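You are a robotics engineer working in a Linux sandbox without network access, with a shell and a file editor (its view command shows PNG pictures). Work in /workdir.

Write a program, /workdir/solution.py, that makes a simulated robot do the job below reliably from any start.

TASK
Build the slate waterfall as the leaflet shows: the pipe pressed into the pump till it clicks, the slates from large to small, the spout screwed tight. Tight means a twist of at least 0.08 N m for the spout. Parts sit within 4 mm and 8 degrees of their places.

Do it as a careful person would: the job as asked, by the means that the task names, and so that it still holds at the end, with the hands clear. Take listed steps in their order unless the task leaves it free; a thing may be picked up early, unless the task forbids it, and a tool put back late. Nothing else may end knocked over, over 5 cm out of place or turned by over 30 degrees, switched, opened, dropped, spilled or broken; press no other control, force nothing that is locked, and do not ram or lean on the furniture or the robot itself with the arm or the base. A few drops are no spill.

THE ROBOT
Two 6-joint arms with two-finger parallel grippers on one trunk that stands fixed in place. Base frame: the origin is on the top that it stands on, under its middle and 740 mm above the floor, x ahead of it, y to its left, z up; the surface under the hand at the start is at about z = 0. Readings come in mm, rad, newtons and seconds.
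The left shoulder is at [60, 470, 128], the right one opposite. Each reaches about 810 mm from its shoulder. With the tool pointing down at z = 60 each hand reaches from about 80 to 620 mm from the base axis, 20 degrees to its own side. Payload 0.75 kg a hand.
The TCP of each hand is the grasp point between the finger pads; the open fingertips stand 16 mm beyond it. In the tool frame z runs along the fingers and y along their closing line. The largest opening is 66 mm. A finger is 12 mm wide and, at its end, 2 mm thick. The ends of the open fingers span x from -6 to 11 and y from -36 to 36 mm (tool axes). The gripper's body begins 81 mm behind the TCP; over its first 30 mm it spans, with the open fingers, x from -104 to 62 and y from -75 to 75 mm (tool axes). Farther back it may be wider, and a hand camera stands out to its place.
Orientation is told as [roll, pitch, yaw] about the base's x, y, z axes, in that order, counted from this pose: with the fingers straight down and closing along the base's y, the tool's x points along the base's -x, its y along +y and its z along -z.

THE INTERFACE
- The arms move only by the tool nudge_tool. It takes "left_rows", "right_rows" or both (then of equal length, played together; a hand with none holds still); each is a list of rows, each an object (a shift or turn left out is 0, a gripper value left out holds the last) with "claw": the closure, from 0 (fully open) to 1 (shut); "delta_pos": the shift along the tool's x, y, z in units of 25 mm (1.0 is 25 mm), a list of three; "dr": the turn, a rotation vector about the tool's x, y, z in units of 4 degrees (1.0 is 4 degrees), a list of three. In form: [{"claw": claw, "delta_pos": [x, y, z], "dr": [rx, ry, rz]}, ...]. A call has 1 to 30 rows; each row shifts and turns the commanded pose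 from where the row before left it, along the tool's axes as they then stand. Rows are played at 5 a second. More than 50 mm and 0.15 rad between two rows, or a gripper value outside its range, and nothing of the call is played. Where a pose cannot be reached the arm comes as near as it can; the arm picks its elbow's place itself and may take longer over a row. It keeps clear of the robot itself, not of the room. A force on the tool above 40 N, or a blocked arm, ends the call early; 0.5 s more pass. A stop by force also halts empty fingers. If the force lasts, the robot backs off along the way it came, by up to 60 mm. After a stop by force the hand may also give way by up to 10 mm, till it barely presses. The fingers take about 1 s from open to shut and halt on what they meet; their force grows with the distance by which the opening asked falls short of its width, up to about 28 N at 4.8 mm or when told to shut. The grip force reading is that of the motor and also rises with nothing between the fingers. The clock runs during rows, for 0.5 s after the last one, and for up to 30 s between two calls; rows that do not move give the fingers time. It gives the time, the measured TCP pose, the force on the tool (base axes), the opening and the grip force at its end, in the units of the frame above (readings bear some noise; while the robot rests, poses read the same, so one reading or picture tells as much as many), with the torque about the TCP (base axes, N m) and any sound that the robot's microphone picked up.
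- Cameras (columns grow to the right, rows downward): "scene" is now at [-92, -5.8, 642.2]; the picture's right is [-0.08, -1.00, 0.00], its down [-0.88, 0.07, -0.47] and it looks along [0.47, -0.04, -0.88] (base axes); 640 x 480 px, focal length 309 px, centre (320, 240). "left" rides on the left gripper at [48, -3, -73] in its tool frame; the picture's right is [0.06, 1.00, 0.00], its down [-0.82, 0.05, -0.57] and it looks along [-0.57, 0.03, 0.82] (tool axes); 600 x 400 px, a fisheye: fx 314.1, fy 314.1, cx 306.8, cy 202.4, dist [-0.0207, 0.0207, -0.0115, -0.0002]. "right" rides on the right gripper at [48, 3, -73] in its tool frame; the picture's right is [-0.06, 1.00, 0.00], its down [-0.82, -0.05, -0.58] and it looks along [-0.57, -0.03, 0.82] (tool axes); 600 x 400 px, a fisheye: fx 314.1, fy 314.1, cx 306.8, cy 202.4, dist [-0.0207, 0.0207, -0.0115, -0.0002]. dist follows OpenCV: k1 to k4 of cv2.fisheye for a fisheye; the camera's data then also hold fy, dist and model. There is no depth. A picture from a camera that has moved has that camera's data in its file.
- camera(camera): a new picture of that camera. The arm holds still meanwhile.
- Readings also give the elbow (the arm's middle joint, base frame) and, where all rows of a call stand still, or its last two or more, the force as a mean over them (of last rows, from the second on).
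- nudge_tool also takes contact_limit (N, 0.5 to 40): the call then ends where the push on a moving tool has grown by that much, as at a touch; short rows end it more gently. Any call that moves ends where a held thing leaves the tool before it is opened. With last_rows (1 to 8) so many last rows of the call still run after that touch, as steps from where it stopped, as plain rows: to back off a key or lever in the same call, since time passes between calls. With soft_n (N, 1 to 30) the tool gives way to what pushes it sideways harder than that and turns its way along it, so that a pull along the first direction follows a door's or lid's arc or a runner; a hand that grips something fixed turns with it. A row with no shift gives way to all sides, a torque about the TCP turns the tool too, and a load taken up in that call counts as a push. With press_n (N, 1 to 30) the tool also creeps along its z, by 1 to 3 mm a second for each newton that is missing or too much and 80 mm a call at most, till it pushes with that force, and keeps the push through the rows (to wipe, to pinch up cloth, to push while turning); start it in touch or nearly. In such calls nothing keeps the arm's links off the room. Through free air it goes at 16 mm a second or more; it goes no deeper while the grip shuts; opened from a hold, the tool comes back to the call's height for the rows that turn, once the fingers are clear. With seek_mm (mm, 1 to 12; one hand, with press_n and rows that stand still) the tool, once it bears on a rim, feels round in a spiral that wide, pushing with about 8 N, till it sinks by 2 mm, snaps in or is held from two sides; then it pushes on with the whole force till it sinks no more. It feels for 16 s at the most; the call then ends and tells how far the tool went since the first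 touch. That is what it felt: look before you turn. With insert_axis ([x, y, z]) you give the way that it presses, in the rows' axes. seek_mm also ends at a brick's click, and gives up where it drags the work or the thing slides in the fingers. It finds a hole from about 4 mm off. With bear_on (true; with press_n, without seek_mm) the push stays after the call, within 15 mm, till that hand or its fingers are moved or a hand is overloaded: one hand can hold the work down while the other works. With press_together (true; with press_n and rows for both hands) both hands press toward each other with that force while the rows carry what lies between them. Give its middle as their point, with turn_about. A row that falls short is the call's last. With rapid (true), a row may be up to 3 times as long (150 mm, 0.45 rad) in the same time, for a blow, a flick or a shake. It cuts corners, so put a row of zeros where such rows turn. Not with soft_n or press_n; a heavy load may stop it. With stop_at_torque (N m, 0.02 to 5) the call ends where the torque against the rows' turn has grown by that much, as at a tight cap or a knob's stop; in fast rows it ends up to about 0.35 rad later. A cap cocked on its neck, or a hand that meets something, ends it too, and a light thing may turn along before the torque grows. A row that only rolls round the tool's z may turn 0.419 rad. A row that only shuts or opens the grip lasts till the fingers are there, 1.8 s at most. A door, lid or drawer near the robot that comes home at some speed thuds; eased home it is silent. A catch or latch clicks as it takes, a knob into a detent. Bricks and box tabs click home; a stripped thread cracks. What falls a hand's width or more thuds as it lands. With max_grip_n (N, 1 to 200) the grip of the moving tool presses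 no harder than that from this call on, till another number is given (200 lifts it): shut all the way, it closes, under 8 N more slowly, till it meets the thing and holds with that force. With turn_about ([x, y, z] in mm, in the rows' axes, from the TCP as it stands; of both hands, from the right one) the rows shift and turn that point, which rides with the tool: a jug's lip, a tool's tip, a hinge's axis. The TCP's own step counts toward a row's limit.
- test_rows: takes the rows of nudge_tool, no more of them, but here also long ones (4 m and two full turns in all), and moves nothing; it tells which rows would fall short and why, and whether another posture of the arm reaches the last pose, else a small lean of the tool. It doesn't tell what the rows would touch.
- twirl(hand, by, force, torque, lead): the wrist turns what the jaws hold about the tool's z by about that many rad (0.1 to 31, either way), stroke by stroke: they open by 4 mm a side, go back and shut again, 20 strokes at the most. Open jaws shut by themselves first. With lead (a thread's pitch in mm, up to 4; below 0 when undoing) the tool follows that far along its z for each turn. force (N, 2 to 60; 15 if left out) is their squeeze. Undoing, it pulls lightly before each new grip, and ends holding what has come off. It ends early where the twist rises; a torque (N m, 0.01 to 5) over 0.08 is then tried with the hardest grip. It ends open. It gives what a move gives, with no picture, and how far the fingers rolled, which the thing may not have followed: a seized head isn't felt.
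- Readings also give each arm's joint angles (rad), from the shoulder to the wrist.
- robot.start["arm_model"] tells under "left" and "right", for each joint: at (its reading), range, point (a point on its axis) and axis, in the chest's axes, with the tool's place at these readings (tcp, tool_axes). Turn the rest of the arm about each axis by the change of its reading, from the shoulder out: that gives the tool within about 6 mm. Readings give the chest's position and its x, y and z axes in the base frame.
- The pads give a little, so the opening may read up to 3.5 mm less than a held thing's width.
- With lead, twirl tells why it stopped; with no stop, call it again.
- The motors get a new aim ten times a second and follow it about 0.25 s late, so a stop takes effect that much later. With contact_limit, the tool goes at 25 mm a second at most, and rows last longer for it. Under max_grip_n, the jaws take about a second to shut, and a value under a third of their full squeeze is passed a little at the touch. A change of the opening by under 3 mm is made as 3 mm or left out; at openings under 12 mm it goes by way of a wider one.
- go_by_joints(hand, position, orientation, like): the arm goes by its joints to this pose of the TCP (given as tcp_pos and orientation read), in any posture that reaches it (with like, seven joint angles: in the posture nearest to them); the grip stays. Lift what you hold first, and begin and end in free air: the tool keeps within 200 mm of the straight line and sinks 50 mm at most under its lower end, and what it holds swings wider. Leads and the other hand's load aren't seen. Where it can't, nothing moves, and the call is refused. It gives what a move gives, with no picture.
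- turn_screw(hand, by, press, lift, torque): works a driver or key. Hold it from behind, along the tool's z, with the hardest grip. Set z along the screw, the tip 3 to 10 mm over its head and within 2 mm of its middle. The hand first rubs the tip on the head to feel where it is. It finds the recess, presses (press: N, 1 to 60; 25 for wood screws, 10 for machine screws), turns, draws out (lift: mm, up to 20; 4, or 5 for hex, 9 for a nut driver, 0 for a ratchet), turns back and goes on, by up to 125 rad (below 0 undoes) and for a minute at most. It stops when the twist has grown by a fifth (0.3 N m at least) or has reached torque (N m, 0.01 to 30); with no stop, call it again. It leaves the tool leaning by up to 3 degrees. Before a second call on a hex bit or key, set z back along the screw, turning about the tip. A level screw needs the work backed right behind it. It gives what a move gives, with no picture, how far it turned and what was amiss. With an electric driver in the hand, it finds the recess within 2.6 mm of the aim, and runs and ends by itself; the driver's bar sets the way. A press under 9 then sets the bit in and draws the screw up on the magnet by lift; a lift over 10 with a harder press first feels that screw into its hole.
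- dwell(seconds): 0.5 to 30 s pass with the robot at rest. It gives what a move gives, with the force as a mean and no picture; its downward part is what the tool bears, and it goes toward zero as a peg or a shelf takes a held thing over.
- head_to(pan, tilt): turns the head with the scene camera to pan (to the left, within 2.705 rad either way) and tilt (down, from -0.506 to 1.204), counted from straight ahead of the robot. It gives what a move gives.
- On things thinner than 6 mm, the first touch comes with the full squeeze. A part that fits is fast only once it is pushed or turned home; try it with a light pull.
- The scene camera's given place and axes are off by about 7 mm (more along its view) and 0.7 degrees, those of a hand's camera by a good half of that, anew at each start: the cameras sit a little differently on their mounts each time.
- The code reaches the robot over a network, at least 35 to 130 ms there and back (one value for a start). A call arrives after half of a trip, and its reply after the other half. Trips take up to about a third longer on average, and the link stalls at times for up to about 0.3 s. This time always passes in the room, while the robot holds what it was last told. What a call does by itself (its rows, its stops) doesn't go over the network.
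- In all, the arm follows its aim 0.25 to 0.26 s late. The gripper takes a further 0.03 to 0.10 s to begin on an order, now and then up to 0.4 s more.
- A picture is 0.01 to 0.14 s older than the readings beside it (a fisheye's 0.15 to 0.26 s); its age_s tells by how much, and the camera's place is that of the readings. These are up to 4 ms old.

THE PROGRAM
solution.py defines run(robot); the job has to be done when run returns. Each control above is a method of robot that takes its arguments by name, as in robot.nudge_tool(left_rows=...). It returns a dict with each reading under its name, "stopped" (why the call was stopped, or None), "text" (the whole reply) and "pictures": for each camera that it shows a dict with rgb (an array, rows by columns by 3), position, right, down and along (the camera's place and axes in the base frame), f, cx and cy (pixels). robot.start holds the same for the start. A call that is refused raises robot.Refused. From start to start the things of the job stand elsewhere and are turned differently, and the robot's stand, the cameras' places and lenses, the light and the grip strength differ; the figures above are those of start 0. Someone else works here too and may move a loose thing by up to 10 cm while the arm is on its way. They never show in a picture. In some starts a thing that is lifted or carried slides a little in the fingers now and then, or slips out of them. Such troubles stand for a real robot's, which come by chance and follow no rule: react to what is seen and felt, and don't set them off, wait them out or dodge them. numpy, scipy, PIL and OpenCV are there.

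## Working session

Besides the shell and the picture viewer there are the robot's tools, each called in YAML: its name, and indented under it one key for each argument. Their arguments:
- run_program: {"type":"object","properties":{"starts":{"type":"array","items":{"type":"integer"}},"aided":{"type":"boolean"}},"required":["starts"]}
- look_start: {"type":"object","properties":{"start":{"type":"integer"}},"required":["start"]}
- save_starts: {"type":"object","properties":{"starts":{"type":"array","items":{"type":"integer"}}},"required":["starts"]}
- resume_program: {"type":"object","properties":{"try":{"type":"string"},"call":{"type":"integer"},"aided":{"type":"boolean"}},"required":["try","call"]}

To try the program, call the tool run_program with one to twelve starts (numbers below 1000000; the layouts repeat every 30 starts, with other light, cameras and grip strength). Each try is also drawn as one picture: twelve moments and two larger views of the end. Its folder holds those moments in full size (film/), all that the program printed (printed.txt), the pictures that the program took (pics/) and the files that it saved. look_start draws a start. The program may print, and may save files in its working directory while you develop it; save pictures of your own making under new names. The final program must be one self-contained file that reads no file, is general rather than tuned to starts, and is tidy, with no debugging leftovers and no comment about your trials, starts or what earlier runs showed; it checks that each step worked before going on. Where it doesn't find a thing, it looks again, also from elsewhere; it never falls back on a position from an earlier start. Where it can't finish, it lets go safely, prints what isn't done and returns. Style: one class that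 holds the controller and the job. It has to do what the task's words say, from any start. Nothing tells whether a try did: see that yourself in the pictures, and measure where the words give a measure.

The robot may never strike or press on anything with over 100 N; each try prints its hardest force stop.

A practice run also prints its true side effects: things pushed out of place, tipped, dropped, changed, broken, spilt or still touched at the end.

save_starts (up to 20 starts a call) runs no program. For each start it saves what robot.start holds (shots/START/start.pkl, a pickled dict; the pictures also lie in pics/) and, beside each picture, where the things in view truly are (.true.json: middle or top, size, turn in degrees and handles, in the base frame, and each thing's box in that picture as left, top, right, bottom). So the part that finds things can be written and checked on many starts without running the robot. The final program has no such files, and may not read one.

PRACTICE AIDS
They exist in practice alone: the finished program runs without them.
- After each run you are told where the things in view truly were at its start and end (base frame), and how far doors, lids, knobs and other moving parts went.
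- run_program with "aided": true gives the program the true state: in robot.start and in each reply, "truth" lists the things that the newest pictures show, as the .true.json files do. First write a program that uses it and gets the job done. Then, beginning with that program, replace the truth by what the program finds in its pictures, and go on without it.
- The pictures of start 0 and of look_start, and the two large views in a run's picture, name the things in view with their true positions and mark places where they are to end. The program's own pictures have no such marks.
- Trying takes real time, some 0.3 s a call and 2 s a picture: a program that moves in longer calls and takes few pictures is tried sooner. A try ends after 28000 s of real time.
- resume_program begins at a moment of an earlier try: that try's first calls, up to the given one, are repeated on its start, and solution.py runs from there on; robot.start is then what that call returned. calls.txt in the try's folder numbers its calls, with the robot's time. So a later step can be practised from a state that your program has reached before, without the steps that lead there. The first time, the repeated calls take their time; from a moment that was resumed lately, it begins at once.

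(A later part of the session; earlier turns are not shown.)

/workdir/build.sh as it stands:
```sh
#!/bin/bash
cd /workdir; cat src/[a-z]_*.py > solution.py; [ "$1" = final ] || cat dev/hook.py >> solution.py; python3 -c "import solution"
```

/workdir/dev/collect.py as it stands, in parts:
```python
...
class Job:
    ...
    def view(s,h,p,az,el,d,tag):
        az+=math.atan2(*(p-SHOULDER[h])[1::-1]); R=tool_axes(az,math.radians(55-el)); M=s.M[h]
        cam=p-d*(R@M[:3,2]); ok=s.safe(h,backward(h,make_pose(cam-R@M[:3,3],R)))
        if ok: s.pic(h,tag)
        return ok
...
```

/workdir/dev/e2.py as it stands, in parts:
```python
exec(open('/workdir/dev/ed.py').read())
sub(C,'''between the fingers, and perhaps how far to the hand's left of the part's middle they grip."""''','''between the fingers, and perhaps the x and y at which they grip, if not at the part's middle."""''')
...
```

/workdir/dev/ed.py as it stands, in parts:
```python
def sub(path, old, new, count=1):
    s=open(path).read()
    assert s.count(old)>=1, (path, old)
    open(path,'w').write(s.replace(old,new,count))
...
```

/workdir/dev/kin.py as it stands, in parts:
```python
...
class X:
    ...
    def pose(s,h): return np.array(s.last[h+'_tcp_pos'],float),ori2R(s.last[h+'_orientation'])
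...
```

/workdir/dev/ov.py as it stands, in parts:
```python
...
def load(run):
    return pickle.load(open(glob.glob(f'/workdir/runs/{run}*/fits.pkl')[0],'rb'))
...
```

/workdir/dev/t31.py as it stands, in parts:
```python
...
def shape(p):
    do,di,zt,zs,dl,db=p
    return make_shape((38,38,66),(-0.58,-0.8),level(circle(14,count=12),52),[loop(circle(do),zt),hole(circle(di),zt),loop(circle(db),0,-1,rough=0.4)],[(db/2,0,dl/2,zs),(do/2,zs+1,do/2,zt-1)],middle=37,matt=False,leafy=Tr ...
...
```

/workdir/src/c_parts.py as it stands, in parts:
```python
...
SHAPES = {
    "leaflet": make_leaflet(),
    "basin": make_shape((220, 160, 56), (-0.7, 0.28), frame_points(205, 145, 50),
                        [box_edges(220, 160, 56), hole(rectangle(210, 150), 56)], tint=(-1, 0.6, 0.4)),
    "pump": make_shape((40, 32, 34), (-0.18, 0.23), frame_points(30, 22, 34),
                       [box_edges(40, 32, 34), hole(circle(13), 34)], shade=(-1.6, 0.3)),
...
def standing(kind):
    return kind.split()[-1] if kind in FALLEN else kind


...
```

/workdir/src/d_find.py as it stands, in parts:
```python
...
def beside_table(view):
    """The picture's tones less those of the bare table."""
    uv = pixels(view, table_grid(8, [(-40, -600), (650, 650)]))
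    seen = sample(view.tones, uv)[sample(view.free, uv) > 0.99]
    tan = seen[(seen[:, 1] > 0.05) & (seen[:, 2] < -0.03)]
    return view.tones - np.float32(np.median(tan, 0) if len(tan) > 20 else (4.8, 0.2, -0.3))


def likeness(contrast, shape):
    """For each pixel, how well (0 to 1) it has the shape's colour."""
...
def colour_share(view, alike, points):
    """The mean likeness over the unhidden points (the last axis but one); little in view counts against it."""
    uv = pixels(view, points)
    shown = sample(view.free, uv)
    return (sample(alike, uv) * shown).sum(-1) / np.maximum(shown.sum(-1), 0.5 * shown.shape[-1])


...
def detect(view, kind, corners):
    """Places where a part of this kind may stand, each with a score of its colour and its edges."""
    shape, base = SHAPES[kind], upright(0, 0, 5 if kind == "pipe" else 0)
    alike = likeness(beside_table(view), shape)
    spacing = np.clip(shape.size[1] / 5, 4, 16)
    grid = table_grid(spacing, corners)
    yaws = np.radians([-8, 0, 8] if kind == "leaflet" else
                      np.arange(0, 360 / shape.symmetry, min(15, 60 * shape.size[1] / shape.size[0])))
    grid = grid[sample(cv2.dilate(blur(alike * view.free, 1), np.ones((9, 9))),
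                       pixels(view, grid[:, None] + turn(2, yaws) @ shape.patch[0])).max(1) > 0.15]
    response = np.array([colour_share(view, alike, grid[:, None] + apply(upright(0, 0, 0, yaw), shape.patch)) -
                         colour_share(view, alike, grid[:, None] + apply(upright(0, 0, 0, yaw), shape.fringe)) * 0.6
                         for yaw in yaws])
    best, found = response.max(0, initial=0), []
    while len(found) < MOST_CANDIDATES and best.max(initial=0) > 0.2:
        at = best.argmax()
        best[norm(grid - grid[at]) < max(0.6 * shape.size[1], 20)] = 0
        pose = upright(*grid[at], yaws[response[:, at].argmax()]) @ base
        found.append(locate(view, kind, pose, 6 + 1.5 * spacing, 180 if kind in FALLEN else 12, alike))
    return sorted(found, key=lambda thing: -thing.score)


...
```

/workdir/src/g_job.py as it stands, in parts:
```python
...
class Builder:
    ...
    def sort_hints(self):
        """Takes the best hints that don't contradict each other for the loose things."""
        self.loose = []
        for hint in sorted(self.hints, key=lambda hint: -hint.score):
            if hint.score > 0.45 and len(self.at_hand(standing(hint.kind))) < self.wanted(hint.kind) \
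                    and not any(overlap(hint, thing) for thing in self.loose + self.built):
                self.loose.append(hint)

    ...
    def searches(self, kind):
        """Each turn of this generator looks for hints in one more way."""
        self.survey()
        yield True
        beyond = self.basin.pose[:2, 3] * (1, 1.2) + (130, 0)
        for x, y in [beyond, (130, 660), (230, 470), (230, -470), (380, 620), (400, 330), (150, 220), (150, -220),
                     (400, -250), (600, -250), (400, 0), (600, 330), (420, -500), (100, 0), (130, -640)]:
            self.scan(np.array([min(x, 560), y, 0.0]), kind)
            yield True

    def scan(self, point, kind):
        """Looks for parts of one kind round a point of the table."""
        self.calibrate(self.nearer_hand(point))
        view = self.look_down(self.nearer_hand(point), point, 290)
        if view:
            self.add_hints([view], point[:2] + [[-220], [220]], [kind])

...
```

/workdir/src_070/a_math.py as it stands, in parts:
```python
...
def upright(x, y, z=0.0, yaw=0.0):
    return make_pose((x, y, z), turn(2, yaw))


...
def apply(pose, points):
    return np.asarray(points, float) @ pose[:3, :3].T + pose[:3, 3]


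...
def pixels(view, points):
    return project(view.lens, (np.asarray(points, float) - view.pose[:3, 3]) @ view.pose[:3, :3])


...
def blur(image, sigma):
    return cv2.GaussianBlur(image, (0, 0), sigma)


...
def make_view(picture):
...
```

View /workdir/view/a.png

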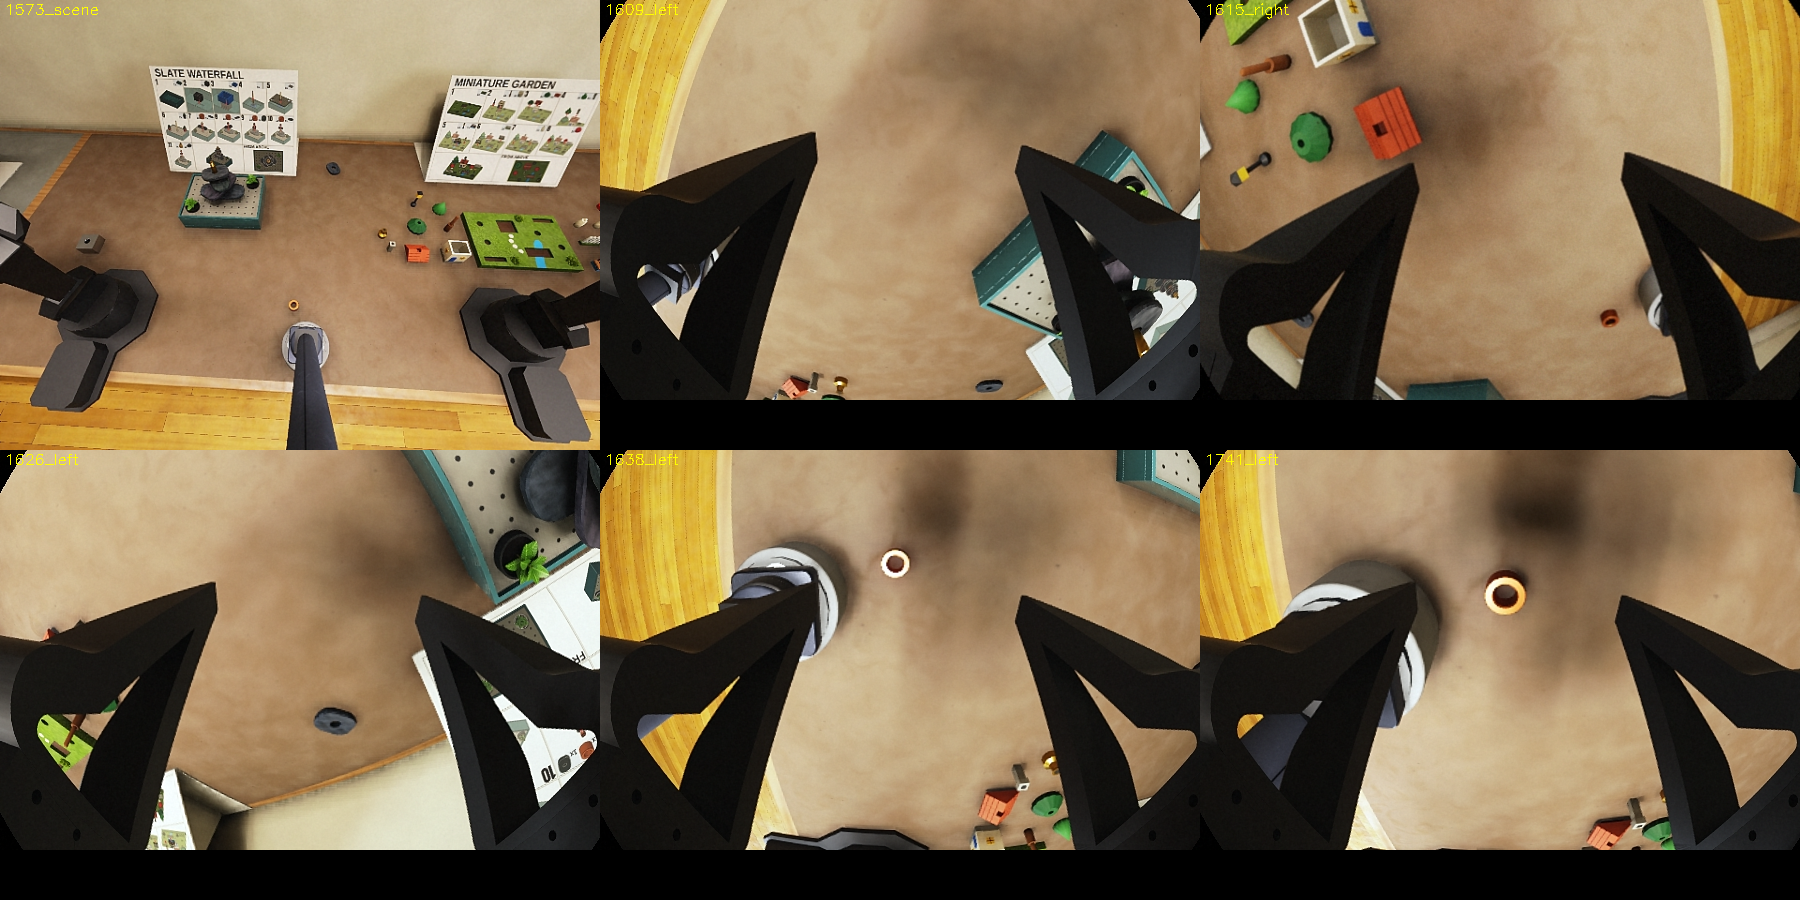

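```bash
cd /workdir; cat src/b_edges.py | sed -n 1,217p; cat dev/ov.py | head -40; cat dev/ed.py
```

```text
# ---------------------------------------------------------------- fitting the edges of a part to pictures
# A shape has a table of edge samples: point, tangent, the normals of the two faces that meet there,
# and how rough the edge is. Round parts also list the pieces of their profile (radius and height
# at both ends), whose flanks depend on the viewpoint. Both are given for the part as it stands upright;
# `lay` is the pose of that upright frame in the shape's own.

def circle(diameter, centre=(0, 0), count=48):
    angles = np.arange(count) * 2 * math.pi / count
    return centre + diameter / 2 * np.c_[np.cos(angles), np.sin(angles)]


def rectangle(length, width):
    return np.array([(1, -1), (1, 1), (-1, 1), (-1, -1)]) * (length / 2, width / 2)


def oval(length, width):
    unit = circle(2, count=64)
    return np.sign(unit) * np.abs(unit) ** (2 / 3) * (length / 2, width / 2)


def loop(outline, z, face=1, rough=0.0):
    """Samples along an outline that runs anticlockwise round solid matter, or clockwise round a hole.
    It bounds a top (`face` 1) or an underside (-1)."""
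    ring = np.vstack([outline, outline[:1]])
    along = np.r_[0, np.cumsum(norm(np.diff(ring, axis=0)))]
    count = int(4 * math.sqrt(along[-1]))
    at = (np.arange(count) + 0.5) / count * along[-1]

    def point(s):
        return np.c_[np.interp(s, along, ring[:, 0]), np.interp(s, along, ring[:, 1]), np.full(count, z)]

    tangents = point(at + 0.3) - point(at - 0.3)
    tangents /= norm(tangents)[:, None]
    return np.c_[point(at), tangents, np.cross(tangents, UP), np.tile(np.r_[face * UP, rough], (count, 1))]


def hole(outline, z):
    return loop(outline[::-1], z)


def box_edges(length, width, height):
    outline = rectangle(length, width)
    corners = [[x, y, z, 0, 0, 1, np.sign(x), 0, 0, 0, np.sign(y), 0, 0]
               for x, y in outline for z in np.linspace(0, height, 10)[2:-1]]
    return np.vstack([loop(outline, height), loop(outline, 0, -1, rough=1.0)[::2], corners])


def flanks(profile, eye, rough):
    """Samples along the outline of a round part as it is seen from `eye` (in its own frame)."""
    rows = []
    heading, distance = math.atan2(eye[1], eye[0]), norm(eye[:2]) + 1e-6
    for r0, z0, r1, z1 in profile:
        slope = (r1 - r0) / (z1 - z0)
        cosine = (r0 + slope * (eye[2] - z0)) / distance
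        for side in (-1, 1) if abs(cosine) < 0.7 and distance * (z1 - z0) > 3 * abs(eye[2] - z0) else ():
            angle = heading + side * math.acos(cosine)
            outward = np.array([math.cos(angle), math.sin(angle), 0])
            tangent = (outward * slope + UP) / math.hypot(slope, 1)
            for z in np.linspace(z0, z1, int(2 * math.sqrt(z1 - z0)) + 2)[1:-1]:
                rows.append(np.r_[outward * (r0 + slope * (z - z0)) + z * UP, tangent, outward, 0, 0, 0, rough])
    return np.array(rows).reshape(-1, 13)


def visible_edges(view, shape, pose):
    """The samples that face the camera, with their pixels and outward normals in the picture."""
    pose = pose @ shape.lay
    eye = apply(inverse(pose), view.pose[:3, 3])
    details = shape.details if norm(eye) < 330 else ()
    table = np.vstack([shape.edges, flanks(shape.profile, eye, shape.rough), *details])
    sight = eye - table[:, :3]
    sight /= norm(sight)[:, None]
    toward = np.c_[(sight * table[:, 6:9]).sum(1), (sight * table[:, 9:12]).sum(1)]
    crease = (toward.min(1) > 0.05) & (table[:, 11] != 0)
    outer = (table[:, :2] * table[:, 6:8]).sum(1) > 0
    outline = (np.where(outer, toward.max(1), toward[:, 1]) > 0.05) & (toward.min(1) < 0)
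    shown = crease | outline | ~table[:, 9:12].any(1)
    table, crease, outer = table[shown], crease[shown], outer[shown]
    uv, ahead, outward = pixels(view, apply(pose, table[:, :3] + 0.2 * np.stack([0 * table[:, :3], table[:, 3:6],
                                                                               table[:, 6:9]])))
    normals = (ahead - uv)[:, ::-1] * (1, -1) / (norm(ahead - uv)[:, None] + 1e-9)
    normals *= np.where(((outward - uv) * normals).sum(1) < 0, -1, 1)[:, None]
    return Record(points=apply(shape.lay, table[:, :3]), uv=uv, normals=normals, crease=crease, outer=outer,
                  slack=np.hypot(1, table[:, 12] * view.lens.fx / norm(eye - table[:, :3])))


def edge_field(view, sigma):
    """Direction (as a doubled angle) and distinctness (0 to 1) of the colour edges at one scale."""
    if sigma not in view.fields:
        image = blur(view.tones * np.float32([1, 0.8, 0.8]), sigma)
        du, dv = (cv2.Sobel(image, cv2.CV_32F, *order) / 8 for order in ((1, 0), (0, 1)))
        uu, vv, uv = (du * du).sum(2), (dv * dv).sum(2), (du * dv).sum(2)
        view.fields[sigma] = np.dstack([uu - vv, 2 * uv]) / (uu + vv + (0.06 / (sigma + 0.7)) ** 2)[..., None]
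    return view.fields[sigma] * view.free[..., None]


def search(view, shape, pose, reach, turns=(0.0,), alike=None, motion="slide"):
    """The pose, moved by up to `reach` mm and turned by one of `turns`, whose edges match best. The `motion` is
    a slide in its own plane, a lean, or a swing about the camera, as when the camera's aim is in doubt.
    The colour counts too if `alike` tells for each pixel how well it has the shape's."""
    middle, pivot = apply(pose, shape.middle * UP), upright(0, 0, shape.middle)
    eye = make_pose(view.pose[:3, 3], facing(middle - view.pose[:3, 3]))
    distance = norm(middle - eye[:3, 3])

    def moved(x, y, angle):
        if motion == "swing":
            return eye @ make_pose(rotation=from_rotvec([x / distance, y / distance, angle])) @ inverse(eye) @ pose
        if motion == "lean":
            return pose @ pivot @ make_pose(rotation=from_rotvec(np.array([x, y, 0]) / shape.size[2])) @ inverse(pivot)
        return pose @ upright(x, y, 0, angle)

    def on_grid(points, angle):
        here, *slid = (pixels(view, apply(moved(*axis, angle), points)) for axis in ((0, 0), (1, 0), (0, 1)))
        return here + np.tensordot(grid, slid - here, 1)

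    pixel = distance / view.lens.fx
    for stride, sigma, span in ((2 * pixel, 1.3, reach), (0.7 * pixel, 0.4, 3 * pixel)):
        steps = np.arange(-math.ceil(span / stride), math.ceil(span / stride) + 1) * stride
        grid = np.stack(np.meshgrid(steps, steps), -1).reshape(-1, 2)
        grid = grid[norm(grid) <= span + stride / 2]
        field, best = edge_field(view, sigma), (-2.0, pose)
        for angle in turns:
            edges = visible_edges(view, shape, moved(0, 0, angle))
            doubled = np.c_[edges.normals[:, 0] ** 2 - edges.normals[:, 1] ** 2, 2 * edges.normals.prod(1)]
            scores = (sample(field, on_grid(edges.points, angle)) * doubled).sum((1, 2)) / (len(doubled) + 1)
            if alike is not None:
                scores += 0.3 * sample(alike, on_grid(shape.patch, angle)).mean(1)
            if scores.max() > best[0]:
                best = (scores.max(), moved(*grid[scores.argmax()], angle))
        pose = best[1]
        turns = np.array([-0.5, -0.25, 0, 0.25, 0.5]) * (turns[1] - turns[0]) if len(turns) > 1 else (0.0,)
    return pose


def foliage(view):
    return (view.tones[..., 1] < -0.08) & (view.tones[..., 2] < -0.3)


def match_edges(view, shape, pose, reach, screens):
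    """Looks up to `reach` pixels across each sample for an edge. Brightness has to drop across a crease,
    and the shape's tint, if it has one, across its outline. `screens` are boxes that may hide samples."""
    edges = visible_edges(view, shape, pose)
    widest = reach + edges.slack.max(initial=1) - 1
    offsets = np.arange(-math.ceil(widest) - 1.5, widest + 2, 0.5)
    lines = edges.uv[:, None] + offsets[:, None] * edges.normals[:, None]
    free = view.free * ~foliage(view) if shape.leafy else view.free
    seen = sample(free, lines[:, np.abs(offsets) <= 2.5]).min(1) > 0.99
    seen &= ~screened(view.pose[:3, 3], apply(pose, edges.points), screens)
    along = edges.normals[:, None, ::-1] * (1, -1)
    colours = sum(sample(view.rgb, lines + side * along) for side in (-1, 0, 1)) / 3
    drop = (colours[:, :-2] - colours[:, 2:]) / (colours.mean((1, 2))[:, None, None] + 25)
    strength = np.where(edges.crease[:, None] & shape.matt, drop.mean(2), norm(drop) / 1.7)
    if shape.tint is not None:
        strength = np.where((edges.outer & ~edges.crease)[:, None], drop @ shape.tint, strength)
    strength = strength * (sample(free, lines[:, 1:-1]) > 0.99)
    before, middle, after, offsets = strength[:, :-2], strength[:, 1:-1], strength[:, 2:], offsets[2:-2]
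    share = offsets / (reach + edges.slack[:, None] - 1)
    peaks = np.where((middle > before) & (middle >= after) & (np.abs(share) <= 1), np.maximum(middle, 0), 0)
    best = np.arange(len(peaks)), (np.sqrt(peaks) * np.exp(-0.7 * share ** 2)).argmax(1)
    offset = offsets[best[1]] + np.clip(0.25 * (after - before)[best] / ((2 * middle - before - after)[best] + 1e-9),
                                        -0.5, 0.5)
    return Record(view=view, points=edges.points[seen], uv=(edges.uv + offset[:, None] * edges.normals)[seen],
                  normals=(edges.normals / edges.slack[:, None])[seen],
                  weight=np.clip((peaks[best] - 0.015) / 0.06, 0, 1)[seen], total=max(len(seen), 1))


def fit(views, shape, pose, spread, reaches=(3, 2, 2), screens=()):
    """Moves a pose till the shape's edges lie on those in the views. `spread` tells how far it is expected
    to shift along, and to turn about, the shape's axes at its middle; zero fixes that freedom.
    The result's support is the share of the unhidden samples that found their edge."""
    centre = upright(0, 0, shape.middle)
    free = np.flatnonzero(spread)
    spread = np.asarray(spread, float)[free]

    def moved(change):
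        full = np.zeros(6)
        full[free] = change * spread
        return pose @ centre @ make_pose(full[:3], from_rotvec(full[3:])) @ inverse(centre)

    def misfit(change):
        there = moved(change)
        return np.concatenate([((pixels(m.view, apply(there, m.points)) - m.uv) * m.normals).sum(1) for m in matches])

    change = np.zeros(len(free))
    for reach in reaches:
        matches = [match_edges(view, shape, moved(change), reach, screens) for view in views]
        strength = np.concatenate([m.weight for m in matches])
        errors = misfit(change)
        slopes = np.stack([(misfit(change + 1e-3 * axis) - errors) * 1e3 for axis in np.eye(len(free))], 1)
        step = np.zeros(len(free))
        for width in np.linspace(reach, max(0.3 * reach, 0.8), 4):
            weights = strength / (1 + ((errors + slopes @ step) / width) ** 2) ** 2 / max(1.0, width) ** 2
            normal = slopes.T @ (slopes * weights[:, None]) + np.eye(len(free))
            step = -np.linalg.solve(normal, slopes.T @ (weights * errors) + change)
        change = change + step
    agree = np.minimum(strength * 2, 1) * (np.abs(misfit(change)) < 1.0)
    for match, part in zip(matches, np.split(agree, np.cumsum([len(m.weight) for m in matches])[:-1])):
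        match.agree = part
    return Record(pose=moved(change), support=agree.sum() / (len(agree) + 2), matches=matches,
                  seen=len(agree) / sum(m.total for m in matches))


def hide(view, corners, margin=3):
    """Marks the convex body with these corners as hiding what lies behind it."""
    corners = np.asarray(corners, float)
    share = np.linspace(0, 1, 7)[:, None, None, None]
    points = apply(inverse(view.pose), (corners[:, None] * share + corners * (1 - share)).reshape(-1, 3))
    points = points[points[:, 2] > 0.15 * norm(points)]
    if len(points):
        outline = cv2.convexHull(np.int32(np.round(project(view.lens, points))))
        cv2.fillConvexPoly(view.free, outline, 0)
        cv2.polylines(view.free, [outline], True, 0, 2 * margin + 1)


def prism(outline, bottom, top):
    return np.vstack([np.c_[outline, np.full(len(outline), z)] for z in (bottom, top)])


from lib import *
def load(run):
    return pickle.load(open(glob.glob(f'/workdir/runs/{run}*/fits.pkl')[0],'rb'))
def mkview(I,v):
    idx,hand,pose,lens,uv,agree,free=v; rgb=blur(cv2.imdecode(I[idx],1).astype(np.float32),0.7)
    return Record(lens=lens,pose=pose,rgb=rgb,tones=tones(rgb),free=np.unpackbits(free).reshape(rgb.shape[:2]).astype(np.float32),hand=hand,fields={})
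def tile(I,f,v,size=420,full=False,pose=None):
    V=mkview(I,v); sh=SHAPES[f['kind']]; pose=f['pose'] if pose is None else pose; e=visible_edges(V,sh,pose).uv
    e=e[(e[:,0]>0)&(e[:,0]<600)&(e[:,1]>0)&(e[:,1]<400)]
    c,r=((300,200),300) if full or not len(e) else ((e.max(0)+e.min(0))/2,max(np.ptp(e,axis=0).max()/2+15,40))
    sc=size/2/r; im=cv2.resize(np.uint8(255*np.clip(V.rgb[:,:,::-1]/255,0,1)**.75*(0.7+0.3*V.free[...,None])),None,fx=sc,fy=sc,interpolation=cv2.INTER_CUBIC)
    P=lambda p:(int(((p[0]+.5)*sc-.5)*16),int(((p[1]+.5)*sc-.5)*16))
    for p in e: cv2.circle(im,P(p),14,(0,0,255),-1,cv2.LINE_AA,4)
    for p,a in zip(v[4],v[5]):
        if a>.3: cv2.circle(im,P(p),12,(0,255,0),-1,cv2.LINE_AA,4)
    im=cv2.copyMakeBorder(im,size,size,size,size,cv2.BORDER_CONSTANT); im=cv2.getRectSubPix(im,(size,size),(float(c[0]*sc+size),float(c[1]*sc+size)))
    im=np.ascontiguousarray(im[::-1,::-1]) if V.lens.dist is not None else im
    cv2.putText(im,f"{f['n']} {f['who']} {f['kind']} {f['support']:.2f}",(4,14),0,.45,(0,255,255)); return im
if __name__=='__main__':
    ims=[]
    for a in sys.argv[1:]:
        if '_' in a: F,I=load(a); continue
        n=int(a.rstrip('f')); f=F[n]; f['n']=n
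        ims+=[tile(I,f,v,full=a.endswith('f')) for v in f['views']]
    mont(ims,min(len(ims),4 if len(ims)>6 else 3),'/workdir/view/a.png')
def sub(path, old, new, count=1):
    s=open(path).read()
    assert s.count(old)>=1, (path, old)
    open(path,'w').write(s.replace(old,new,count))
def between(path, a, b, new):
    s=open(path).read(); i=s.index(a); j=s.index(b,i) if b else len(s)
    open(path,'w').write(s[:i]+new+s[j:])
A,B,C,D,E,F,G=['/workdir/src/'+n+'.py' for n in 'a_math b_edges c_parts d_find e_adjust f_space g_job'.split()]
H='/workdir/dev/hook.py'
```

```bash
cd /workdir; cat src/c_parts.py; cat runs/075_start315/pics/1638_left.json | head -c 800; ls dev
```

```text
# ---------------------------------------------------------------- the kit
# A part's frame has its origin under its middle and x along its length.

def level(outline, z):
    return np.c_[outline, np.broadcast_to(z, len(outline))]


def make_shape(size, colour, patch, edges, profile=(), middle=None, tint=None, matt=True, shade=(-2, 2), details=(),
               leafy=False, rough=0.0):
    """`colour` is the part's redness and blueness beside the table's, and `shade` the range of its brightness.
    `patch` holds points of that colour; the fringe round the part holds points that lack it.
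    `details` are edges that show only from close by. The symmetry is the number of yaws at which it looks the same."""
    outline = circle(size[0] + 16, count=12) if profile else loop(rectangle(size[0] + 14, size[1] + 14), 0)[::4, :2]
    return Record(size=size, colours=np.float32(colour).reshape(-1, 2), shade=shade, patch=patch,
                  fringe=level(outline, patch[:, 2].mean()), edges=np.vstack(edges), details=details, rough=rough,
                  profile=profile, round=bool(profile), symmetry=24 if profile else 2, lay=np.eye(4),
                  middle=size[2] if middle is None else middle, tint=None if tint is None else np.array(tint),
                  matt=matt, leafy=leafy)


def make_fallen(shape, height, slope=0.0, spin=0.0, edges=(), profile=(), patch=None, symmetry=1):
    """A part as it lies on its side, with its middle at this height and x toward its top.
    More of its edges and profile may show then."""
    lay = make_pose(height * UP, turn(1, math.pi / 2 - slope)) @ upright(0, 0, -shape.size[2] / 2, spin)
    fallen = make_shape(tuple(np.abs(lay[:3, :3].round()) @ shape.size), shape.colours,
                        apply(lay, shape.patch) if patch is None else patch, [shape.edges, *edges], middle=height,
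                        matt=False, leafy=shape.leafy, rough=shape.rough)
    fallen.lay, fallen.profile, fallen.symmetry = lay, [*shape.profile, *profile], symmetry
    return fallen


def frame_points(length, width, z):
    return loop(rectangle(length, width), z)[::3, :3]


def make_slate(length, width, colour):
    patch = level(np.vstack([oval(length * share, width * share)[::6] for share in (0.5, 0.8)]), 10)
    return make_shape((length, width, 10), colour, patch,
                      [loop(oval(length - 1.5, width - 1), 9.5, rough=0.8), hole(circle(13.6), 9.3)], shade=(-1.1, 0.6))


def make_pipe(lowest, middle, foot=(), rough=0.0):
    """The pipe as it shows above the height `lowest`."""
    joints = np.linspace(lowest, 146, 5)
    profile = [(5.85, low, 5.85, high) for low, high in zip(joints, joints[1:])] + [(3.8, 149, 3.8, 157)]
    return make_shape((12, 12, 158), (0.23, -0.53), level(np.zeros((12, 2)), np.linspace(65, 150, 12)),
                      [loop(circle(6.6), 157.8, rough=0.4), *foot], profile, middle, matt=False, rough=rough)


def make_cup(foot):
    patch = level(np.vstack([circle(10, count=6), circle(22, count=12)]), 52)
    return make_shape((38, 38, 66), (-0.58, -0.8), patch, [loop(circle(38), 38), hole(circle(34.5), 38), foot],
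                      [(14, 0, 17, 25), (19, 29, 19, 37)], middle=37, matt=False, leafy=True)


def make_spacer(*bore):
    patch = np.vstack([level(circle(19, count=8), z) for z in (8, 14)])
    return make_shape((24, 24, 14), [(0.36, -0.22), (0.24, -0.45)], patch,
                      [loop(circle(23.8), 14), *bore, loop(circle(24), 0, -1, rough=0.7)], [(12, 0, 12, 14)])


def make_leaflet():
    """Its origin is the middle of the sheet's foot; the sheet leans back toward x."""
    edges = loop(rectangle(303, 426) + (151.5, 0), 0, rough=2.5)
    edges[:, :12] = (edges[:, :12].reshape(-1, 4, 3) @ LEAFLET_TILT.T * [[1], [1], [1], [0]]).reshape(-1, 12)
    patch, fringe = ((frame_points(303 + extra, 426 + extra, 0) + (151.5, 0, 0)) @ LEAFLET_TILT.T
                     for extra in (-14, 40))
    shape = make_shape((100, 100, 263), (-0.18, 0.23), patch, [edges], middle=0, shade=(0.25, 2))
    shape.fringe = fringe
    return shape


LEAFLET_TILT = turn(1, math.radians(-60))
LEAFLET_CORNERS = np.array([(x, y, z) for x, z in ((8, 15), (152, 263), (152, 0)) for y in (-215, 215)])
SLATES = ("largest slate", "large slate", "middle slate", "small slate", "smallest slate")
SLATE_COLOURS = ((-0.26, 0.32), (-0.14, 0.34), (-0.28, 0.22), (-0.2, 0.26), (-0.24, 0.32))
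CUP_HOLES = ((78, 46), (-78, -46))
DECK_DOTS = [(x, y) for x in range(-90, 91, 20) for y in range(-60, 61, 20)
             if norm(np.array([(0, 0), *CUP_HOLES]) - (x, y)).min() > 25]
SHAPES = {
    "leaflet": make_leaflet(),
    "basin": make_shape((220, 160, 56), (-0.7, 0.28), frame_points(205, 145, 50),
                        [box_edges(220, 160, 56), hole(rectangle(210, 150), 56)], tint=(-1, 0.6, 0.4)),
    "pump": make_shape((40, 32, 34), (-0.18, 0.23), frame_points(30, 22, 34),
                       [box_edges(40, 32, 34), hole(circle(13), 34)], shade=(-1.6, 0.3)),
    "jacket": make_shape((58, 50, 26), (-0.76, 0.6), frame_points(50, 42, 26),
                         [box_edges(58, 50, 26), hole(rectangle(42, 34), 26)]),
    "pipe": make_pipe(30, 12),
    "held pipe": make_pipe(3, 43, [loop(circle(11.7), 2, -1)] * 2, rough=0.5),
    "built pipe": make_pipe(18, 0),
    "stand": make_shape((44, 44, 30), (-0.16, 0.14), frame_points(32, 32, 30), [box_edges(44, 44, 30)],
                        matt=False),
    "deck": make_shape((208, 148, 21), (-0.16, 0.14), np.vstack([frame_points(90, 70, 6), frame_points(192, 132, 6)]),
                       [loop(rectangle(208, 148), 6), loop(circle(27.2), 21.2), hole(circle(13.3), 21.4),
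                        *(hole(circle(35, centre), 6) for centre in CUP_HOLES)], middle=6, shade=(-0.4, 0.9),
                       details=[hole(circle(4, dot), 6)[::3] for dot in DECK_DOTS]),
    "cup": make_cup(loop(circle(28), 0, -1, rough=0.5)),
    "built cup": make_cup(loop(circle(38), 29.5, -1, rough=0.5)),
    "spacer": make_spacer(hole(circle(14.4), 14)),
    "held spacer": make_spacer(),
    "spout": make_shape((25, 25, 29), (0.14, -0.55), level(circle(16, count=12), 13),
                        [loop(circle(14), 29), hole(circle(7.5), 29), loop(circle(25), 11.5, rough=0.4),
                         loop(circle(25), 0, -1, rough=0.7)], [(12.5, 0, 12.5, 11.5)], middle=20, matt=False),
    **{name: make_slate(124 - 18 * rank, 56 - 4 * rank, SLATE_COLOURS[rank]) for rank, name in enumerate(SLATES)},
}
FALLEN = {"fallen pipe": make_fallen(SHAPES["held pipe"], 6, patch=frame_points(140, 7, 6)),
          "fallen cup": make_fallen(SHAPES["cup"], 19), "tipped cup": make_fallen(SHAPES["cup"], 20, slope=0.19),
          "fallen spacer": make_fallen(SHAPES["spacer"], 12, edges=[loop(circle(14.4)[::-1], 0, -1)], symmetry=2),
          "fallen spout": make_fallen(SHAPES["spout"], 12.5, profile=[(6.3, 16, 5, 23)]),
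          "fallen pump": make_fallen(SHAPES["pump"], 16, spin=math.pi / 2, patch=frame_points(24, 30, 32)),
          "tipped pump": make_fallen(SHAPES["pump"], 20, patch=frame_points(24, 22, 40)),
          "upturned pump": make_fallen(SHAPES["pump"], 17, -math.pi / 2, patch=frame_points(30, 22, 34), symmetry=2)}
SHAPES.update(FALLEN)
KIT = {"pump": 1, "jacket": 1, "pipe": 1, "deck": 1, "cup": 2, "spacer": 4, "spout": 1,
       **{name: 1 for name in SLATES}}


def make_step(kind, z, entry, guide, xy=(0, 0), yaw=0, proud=0.0):
    """A part's place in the basin's frame, the height at which it meets its guide, and that guide.
    The hand lowers it to `rest`; it sinks, or is pressed or screwed down, for the last `proud` mm."""
    return Record(kind=kind, place=upright(*xy, z, math.radians(yaw)), entry=entry, guide=guide, rest=z + proud)


PIPE_FOOT = 26
PIPE_SHOULDER = PIPE_FOOT + 148
PIPE_TOP = PIPE_FOOT + 158
STEPS = [make_step("pump", 6, 12, "basin"), make_step("jacket", 12, 40, "pump"),
         make_step("pipe", PIPE_FOOT, 40, "pump", proud=1.2), make_step("deck", 46, PIPE_SHOULDER, "pipe"),
         *(make_step("cup", 23, 52, "deck", xy, proud=10) for xy in CUP_HOLES),
         *(step for rank, yaw in enumerate((0, 60, 120, 20)) for step in (
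             make_step(SLATES[rank], 67 + 24 * rank, PIPE_SHOULDER, "pipe", yaw=yaw),
             make_step("spacer", 77 + 24 * rank, PIPE_SHOULDER, "pipe"))),
         make_step(SLATES[4], 163, PIPE_SHOULDER, "pipe", yaw=90), make_step("spout", 173, PIPE_TOP, "pipe", proud=7)]
INTO_STAND = make_step("pipe", 5, 30, "stand")


def make_hold(tip, depth, ways, squeeze=200, leans=(24, 30, 38, 18, 10, 0, 46, -12, -24)):
    """How a part is gripped: the fingertips' height above its foot, how far up the pads it is held, the force,
    and the hand's leans. Each of the `ways` is the hand's heading (degrees from the part's length), the width
    between the fingers, and perhaps the x and y at which they grip, if not at the part's middle."""
    return Record(tip=tip, depth=depth, ways=ways, squeeze=squeeze, leans=leans)


HOLDS = {"pump": make_hold(14, 9, [(0, 32), (90, 40)]), "jacket": make_hold(7, 9, [(0, 50)], squeeze=9),
         "pipe": make_hold(31, 12, [(0, 12)], leans=(41,)),
         "stud": make_hold(150.5, 4, [(0, 8)], leans=(0, 10, 18, 26, 34, -12)),
         "deck": make_hold(9, 6, [(heading, 28) for heading in range(0, 180, 15)], leans=(41,)),
         "cup": make_hold(22, 10.5, [(0, 38)], squeeze=15), "spacer": make_hold(2.5, 6, [(0, 24)]),
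         "spout": make_hold(1.5, 5, [(0, 25)]),
         **{name: make_hold(1.5, 4.5, [(0, SHAPES[name].size[1])]) for name in SLATES},
         **{name: make_hold(tip, depth, [(heading, SHAPES[name].size[1], x) for heading in (0, 180)], squeeze,
                            leans=(-44, -38, -24, 0, 24, 38, 46))
            for name, (tip, depth, x, squeeze) in zip(FALLEN, (
                (0.8, 3.5, -36, 200), (8.5, 10.5, 0, 15), (9.5, 10.5, 0, 15), (4.7, 6, 2.5, 200), (5.5, 5, -6, 200),
                (7, 9, 0, 200), (11, 9, 0, 200), (8, 9, 0, 200)))}}
# What it is reckoned to cost to go on from a pump that has yet to be turned up on the table.
DETOURS = {"fallen pump": 15, "tipped pump": 15, "upturned pump": 30}
# Holds that only do for moving a part out of a tight spot: the jacket by a wall, a fallen pump crosswise,
# a slate askew or by its hole.
ASKEW = ([(12, 60)], [(20, 59)], [(30, 59)], [(25, 52), (45, 58)], [(35, 46), (65, 51), (90, 52)])
MAKESHIFTS = {"jacket": make_hold(11, 9, [(0, 8, 0, 21), (0, 8, 0, -21), (90, 8, 25, 0), (90, 8, -25, 0)], squeeze=9),
              **{name: make_hold(12, 9, [(90, SHAPES[name].size[0]), (-90, SHAPES[name].size[0])]) for name in DETOURS},
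              **{name: make_hold(1.5, 4.5, [(side * heading, width) for heading, width in ways for side in (1, -1)])
                 for name, ways in zip(SLATES, ASKEW)}}
HOOK = make_hold(6.3, 6, [(heading, 0) for heading in range(0, 180, 15)], leans=(38, 30, 46))


def make_grip(hold, lean, heading, width, x=0, y=0):
    """One way to hold a part; its pose is the tool's in the part's frame."""
    slant = math.radians(lean)
    axes = tool_axes(math.radians(heading), slant)
    height = hold.tip + hold.depth * math.cos(slant) + max(5.5 * math.sin(slant), -3.5 * math.sin(slant))
    return Record(pose=make_pose((x, y, height) - axes @ (2.5, 0, 16 - hold.depth), axes), lean=lean,
                  squeeze=hold.squeeze, width=width, cost=abs(lean - hold.leans[0]) / 40 + math.hypot(x, y) / 25)


def rolled(grip, kind, after):
    """The same grip in the frame that the part has once it lies, or stands, as the kind `after`."""
    return Record(**{**vars(grip), "pose": SHAPES[after].lay @ inverse(SHAPES[kind].lay) @ grip.pose})


def standing(kind):
    return kind.split()[-1] if kind in FALLEN else kind


def righter(kind):
    """What a fallen part is after a quarter turn toward standing."""
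    return "tipped pump" if kind == "upturned pump" else standing(kind)


def stances(kind, pose):
    """The poses in which a part looks the same."""
    return [pose @ upright(0, 0, 0, yaw) for yaw in np.linspace(0, 2 * math.pi, SHAPES[kind].symmetry, endpoint=False)]


def nearest_stance(kind, pose, like):
    return min(stances(kind, pose), key=lambda stance: abs(wrap(yaw_of(stance) - yaw_of(like))))


{"position": [98.9, 79.3, 280.3], "right": [0.9963, 0.0835, -0.022], "down": [0.0846, -0.8928, 0.4426], "along": [0.0174, -0.4428, -0.8965], "f": 314.1, "cx": 306.8, "cy": 202.4, "fy": 314.1, "dist": [-0.0207, 0.0207, -0.0115, -0.0002], "model": "fisheye", "age_s": 0.166}base_explore.py
basinfits.pkl
cal1.pkl
cal2.pkl
cal3.pkl
cl.py
collect.py
crowd.py
e1.py
e2.py
ed.py
exp1.py
exp10.py
exp11.py
exp12.py
exp13.py
exp14.py
exp15.py
exp16.py
exp17.py
exp18.py
exp19.py
exp2.py
exp3.py
exp4.py
exp5.py
exp6.py
exp7.py
exp8.py
exp9.py
exp_sc.py
fitm.py
fitm2.py
hf.py
holds.py
hook.py
kin.py
kin0.py
leaf.pkl
lib.py
lst.py
mc.py
mont.py
motion_test.py
oracle.py
others.py
ov.py
p1.txt
p2.txt
plan.py
plan2.py
pnpdeck.py
pump1.py
pump2.py
pump3.py
raw.py
rehold.py
sc.py
sc2.py
sc3.py
sc4.py
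sc5.py
sc6.py
sc7.py
sc8.py
scan.py
shapes0.py
showlog.py
t.py
t1.py
t10.py
t11.py
t12.py
t13.py
t14.py
t15.py
t16.py
t17.py
t18.py
t19.py
t2.py
t20.py
t21.py
t22.py
t3.py
t30.py
t31.py
t32.py
t33.py
t34.py
t35.py
t36.py
t37.py
t4.py
t40.py
t41.py
t42.py
t43.py
t44.py
t5.py
t50.py
t51.py
t52.py
t53.py
t54.py
t5b.py
t6.py
t60.py
t61.py
t7.py
t8.py
t9.py
views.pkl
```

```bash
cd /workdir; cat dev/lib.py | head -40; grep -n "def make_view" -A22 src/a_math.py; grep -n "def tones" -A8 src/a_math.py; cat > dev/t62.py <<'E'
from lib import *
import json
def pic(run,n):
    j=json.load(open(f'/workdir/runs/{run}/pics/{n}.json')); j['rgb']=cv2.imread(f'/workdir/runs/{run}/pics/{n}.png')[:,:,::-1].copy()
    v=make_view(j); v.hand=None if 'scene' in n else n.split('_')[1]; return v
if __name__=='__main__':
  for n in ['1573_scene','1570_scene','1615_right','1638_left','1741_left','1713_left']:
    v=pic('075_start315',n); c=beside_table(v); a=likeness(c,SHAPES['spacer'])
    hs=detect(v,'spacer',np.array([(0,-100.),(250,200)]))
    print(n,[(h.pose[:2,3].round(),round(h.score,2),round(h.support,2)) for h in hs])
    uv=pixels(v,np.array([93,31,14.])).round().astype(int); print(uv)
    w=c[uv[1]-25:uv[1]+25,uv[0]-25:uv[0]+25].reshape(-1,3); o=np.argsort(-w[:,0])[:60:12]; print(w[o].round(2).tolist())
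E
cd dev; python3 t62.py
```

```text
import glob,pickle,sys
sys.path.insert(0,'/workdir/dev')
from mont import mont
for _f in sorted(glob.glob('/workdir/src/[a-z]_*.py')): exec(compile(open(_f).read(),_f,'exec'))
np.set_printoptions(precision=2,suppress=True,linewidth=170)
def truth_of(L):
    T={}
    for l in L:
        for t in l.get('truth',[]): T[(t['name'],tuple(t['centre']))]=t
    return list(T.values())
def tpose(t): return upright(t['centre'][0],t['centre'][1],t['foot_top_z'][0],math.radians(t['yaw']))
def draw(view,items,scale=1,crop=None):
    im=cv2.resize(np.uint8(np.clip(view.rgb[:,:,::-1]*(0.6+0.4*view.free[...,None]),0,255)),None,fx=scale,fy=scale,interpolation=cv2.INTER_CUBIC)
    for shape,pose,col in items:
        for u,v in visible_edges(view,shape,pose)[1]:
            if abs(u)<2000 and abs(v)<2000: cv2.circle(im,(int(((u+.5)*scale-.5)*16),int(((v+.5)*scale-.5)*16)),10,col,-1,cv2.LINE_AA,4)
    if crop is not None:
        c,r=crop; im=cv2.getRectSubPix(im,(int(2*r*scale),int(2*r*scale)),(float(c[0]*scale),float(c[1]*scale)))
    return np.ascontiguousarray(im[::-1,::-1]) if view.lens.dist is not None else im
def read_pose(r,h):
    return make_pose(r[h+'_tcp_pos'],Rotation.from_euler('xyz',r[h+'_orientation']).as_matrix()@TOOL_DOWN)
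def handview(l,mounts={}):
    h=list(l['pictures'])[0]; v=make_view(l['pictures'][h]); r=l['read']; P=read_pose(r,h)
    v.hand=h; v.mount=inverse(P)@v.pose; v.nominal=v.pose.copy()
    qj=np.delete(np.array(r[h+'_joint angles']),2)*JOINT_SIGN[h]
    c=[backward(h,P,f) for f in(False,True)]; v.q=min(c,key=lambda q:norm(q-qj)) if c[0] is not None else qj; v.qj=qj; v.width=r[h+'_grip_width']
    return v
def setcal(v,cal): v.pose=make_pose(*true_tool(v.hand,v.q,cal))@true_mount(v.mount,cal); return v
KIND={'waterfall basin':'basin','cordless pump':'pump','filter jacket':'jacket','basin deck':'deck','riser pipe':'pipe','plant cup':'cup'}
def kind(n): return KIND.get(n,n)
def draw(view,items,scale=1,crop=None,gamma=1):
    im=cv2.resize(np.uint8(255*np.clip(view.rgb[:,:,::-1].astype(np.float32)/255,0,1)**gamma*(0.6+0.4*view.free[...,None])),None,fx=scale,fy=scale,interpolation=cv2.INTER_CUBIC)
    for shape,pose,col in items:
        for u,v in visible_edges(view,shape,pose).uv:
            if abs(u)<2000 and abs(v)<2000: cv2.circle(im,(int(((u+.5)*scale-.5)*16),int(((v+.5)*scale-.5)*16)),10,col,-1,cv2.LINE_AA,4)
    if crop is not None:
        c,r=crop; im=cv2.getRectSubPix(im,(int(2*r*scale),int(2*r*scale)),(float(c[0]*scale),float(c[1]*scale)))
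    return np.ascontiguousarray(im[::-1,::-1]) if view.lens.dist is not None else im
222:def make_view(picture):
223-    lens = Record(fx=picture["f"], fy=picture.get("fy", picture["f"]), cx=picture["cx"], cy=picture["cy"],
224-                  dist=np.array(picture["dist"]) if picture.get("dist") is not None else None)
225-    axes = from_rotvec(to_rotvec(np.array([picture["right"], picture["down"], picture["along"]]).T))
226-    rgb = blur(np.asarray(picture["rgb"], np.float32), 0.7)
227-    free = np.zeros(rgb.shape[:2], np.float32)
228-    free[3:-3, 3:-3] = 1
229-    if lens.dist is not None:
230-        rows, columns = np.indices(free.shape)
231-        free[np.hypot(columns - lens.cx, rows - lens.cy) > 1.02 * lens.fx] = 0
232-    return Record(lens=lens, pose=make_pose(picture["position"], axes), rgb=rgb, tones=tones(rgb), free=free,
233-                  hand=None, q=None, fields={})
234-
235-
216:def tones(rgb):
217-    """Log brightness, redness and blueness."""
218-    red, green, blue = np.moveaxis(np.log(rgb.astype(np.float32) + 12), -1, 0)
219-    return np.stack([(red + green + blue) / 3, red - green, blue - green], -1)
220-
221-
222-def make_view(picture):
223-    lens = Record(fx=picture["f"], fy=picture.get("fy", picture["f"]), cx=picture["cx"], cy=picture["cy"],
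224-                  dist=np.array(picture["dist"]) if picture.get("dist") is not None else None)
1573_scene [(array([93., 29.]), np.float32(0.41), np.float32(0.85))]
[312 325]
[[0.6499999761581421, -0.2199999988079071, 0.2800000011920929], [0.6200000047683716, -0.2199999988079071, 0.27000001072883606], [0.6100000143051147, -0.2199999988079071, 0.27000001072883606], [0.5899999737739563, -0.20999999344348907, 0.27000001072883606], [0.5699999928474426, -0.2199999988079071, 0.2800000011920929]]
1570_scene [(array([93., 30.]), np.float32(0.53), np.float32(0.89))]
[262 340]
[[0.6000000238418579, -0.20999999344348907, 0.27000001072883606], [0.5699999928474426, -0.2199999988079071, 0.27000001072883606], [0.550000011920929, -0.2199999988079071, 0.28999999165534973], [0.5, -0.2199999988079071, 0.2800000011920929], [0.4699999988079071, -0.23000000417232513, 0.30000001192092896]]
1615_right [(array([112.,  19.]), np.float32(0.74), np.float32(0.74))]
[424 325]
[[0.27000001072883606, -0.1599999964237213, 0.2199999988079071], [0.17000000178813934, -0.05000000074505806, 0.019999999552965164], [0.1599999964237213, -0.03999999910593033, 0.009999999776482582], [0.14000000059604645, -0.019999999552965164, 0.019999999552965164], [0.14000000059604645, -0.029999999329447746, 0.009999999776482582]]
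1638_left []
[302 114]
[[0.6100000143051147, -0.17000000178813934, 0.25999999046325684], [0.6100000143051147, -0.18000000715255737, 0.25], [0.6000000238418579, -0.17000000178813934, 0.25], [0.6000000238418579, -0.17000000178813934, 0.23999999463558197], [0.6000000238418579, -0.17000000178813934, 0.23000000417232513]]
1741_left [(array([91., 31.]), np.float32(0.86), np.float32(0.86))]
[309 146]
[[0.46000000834465027, -0.15000000596046448, 0.20000000298023224], [0.46000000834465027, -0.14000000059604645, 0.20000000298023224], [0.46000000834465027, -0.15000000596046448, 0.1899999976158142], [0.46000000834465027, -0.14000000059604645, 0.20000000298023224], [0.44999998807907104, -0.14000000059604645, 0.17000000178813934]]
1713_left []
[300 114]
[[0.6299999952316284, -0.1899999976158142, 0.23999999463558197], [0.6299999952316284, -0.18000000715255737, 0.23999999463558197], [0.6299999952316284, -0.17000000178813934, 0.23000000417232513], [0.6200000047683716, -0.17000000178813934, 0.25], [0.6200000047683716, -0.17000000178813934, 0.23999999463558197]]
```

```bash
cd /workdir; cp -r src src_075; python3 - <<'E'
exec(open('/workdir/dev/ed.py').read())
sub(D,'''    """Places where a part of this kind may stand, each with a score of its colour and its edges."""
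''','''    """Places where a part of this kind may stand, each with a score of its colour and its edges.
    In a hand's view, a glare is worth a check too."""
''')
sub(D,'''    spacing = np.clip(shape.size[1] / 5, 4, 16)
''','''    guide = np.maximum(alike, np.float32(0.7) * (view.rgb.max(-1) > 245)) if view.hand else alike
    spacing = np.clip(shape.size[1] / 5, 4, 16)
''')
sub(D,'''cv2.dilate(blur(alike * view.free, 1)''','''cv2.dilate(blur(guide * view.free, 1)''')
sub(D,'''[colour_share(view, alike, grid[:, None] + apply(upright(0, 0, 0, yaw), shape.patch)) -
                         colour_share(view, alike, grid''','''[colour_share(view, guide, grid[:, None] + apply(upright(0, 0, 0, yaw), shape.patch)) -
                         colour_share(view, guide, grid''')
sub(G,'''        """Each turn of this generator looks for hints in one more way."""''','''        """Each turn of this generator looks for hints in one more way; the last gives weaker hints their chance."""''')
sub(G,'''            self.scan(np.array([min(x, 560), y, 0.0]), kind)
            yield True
''','''            self.scan(np.array([min(x, 560), y, 0.0]), kind)
            yield True
        for hint in self.hints:
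            hint.score += 0.12 * (standing(hint.kind) == kind)
        self.sort_hints()
        yield True
''')
sub(G,'point[:2] + [[-220], [220]], [kind]','point[:2] + [[-260], [260]], [kind]')
E
cd dev; python3 t62.py | grep -v "^\["
```

```text
1573_scene [(array([93., 29.]), np.float32(0.41), np.float32(0.85))]
1570_scene [(array([93., 30.]), np.float32(0.53), np.float32(0.89))]
1615_right [(array([112.,  19.]), np.float32(0.74), np.float32(0.74))]
1638_left [(array([87., 31.]), np.float32(0.84), np.float32(0.84))]
1741_left [(array([91., 31.]), np.float32(0.85), np.float32(0.85))]
1713_left [(array([87., 31.]), np.float32(0.8), np.float32(0.8))]
```

```bash
cd /workdir; ./build.sh; awk 'length>120' src/*.py
```

```text
(no output)
```

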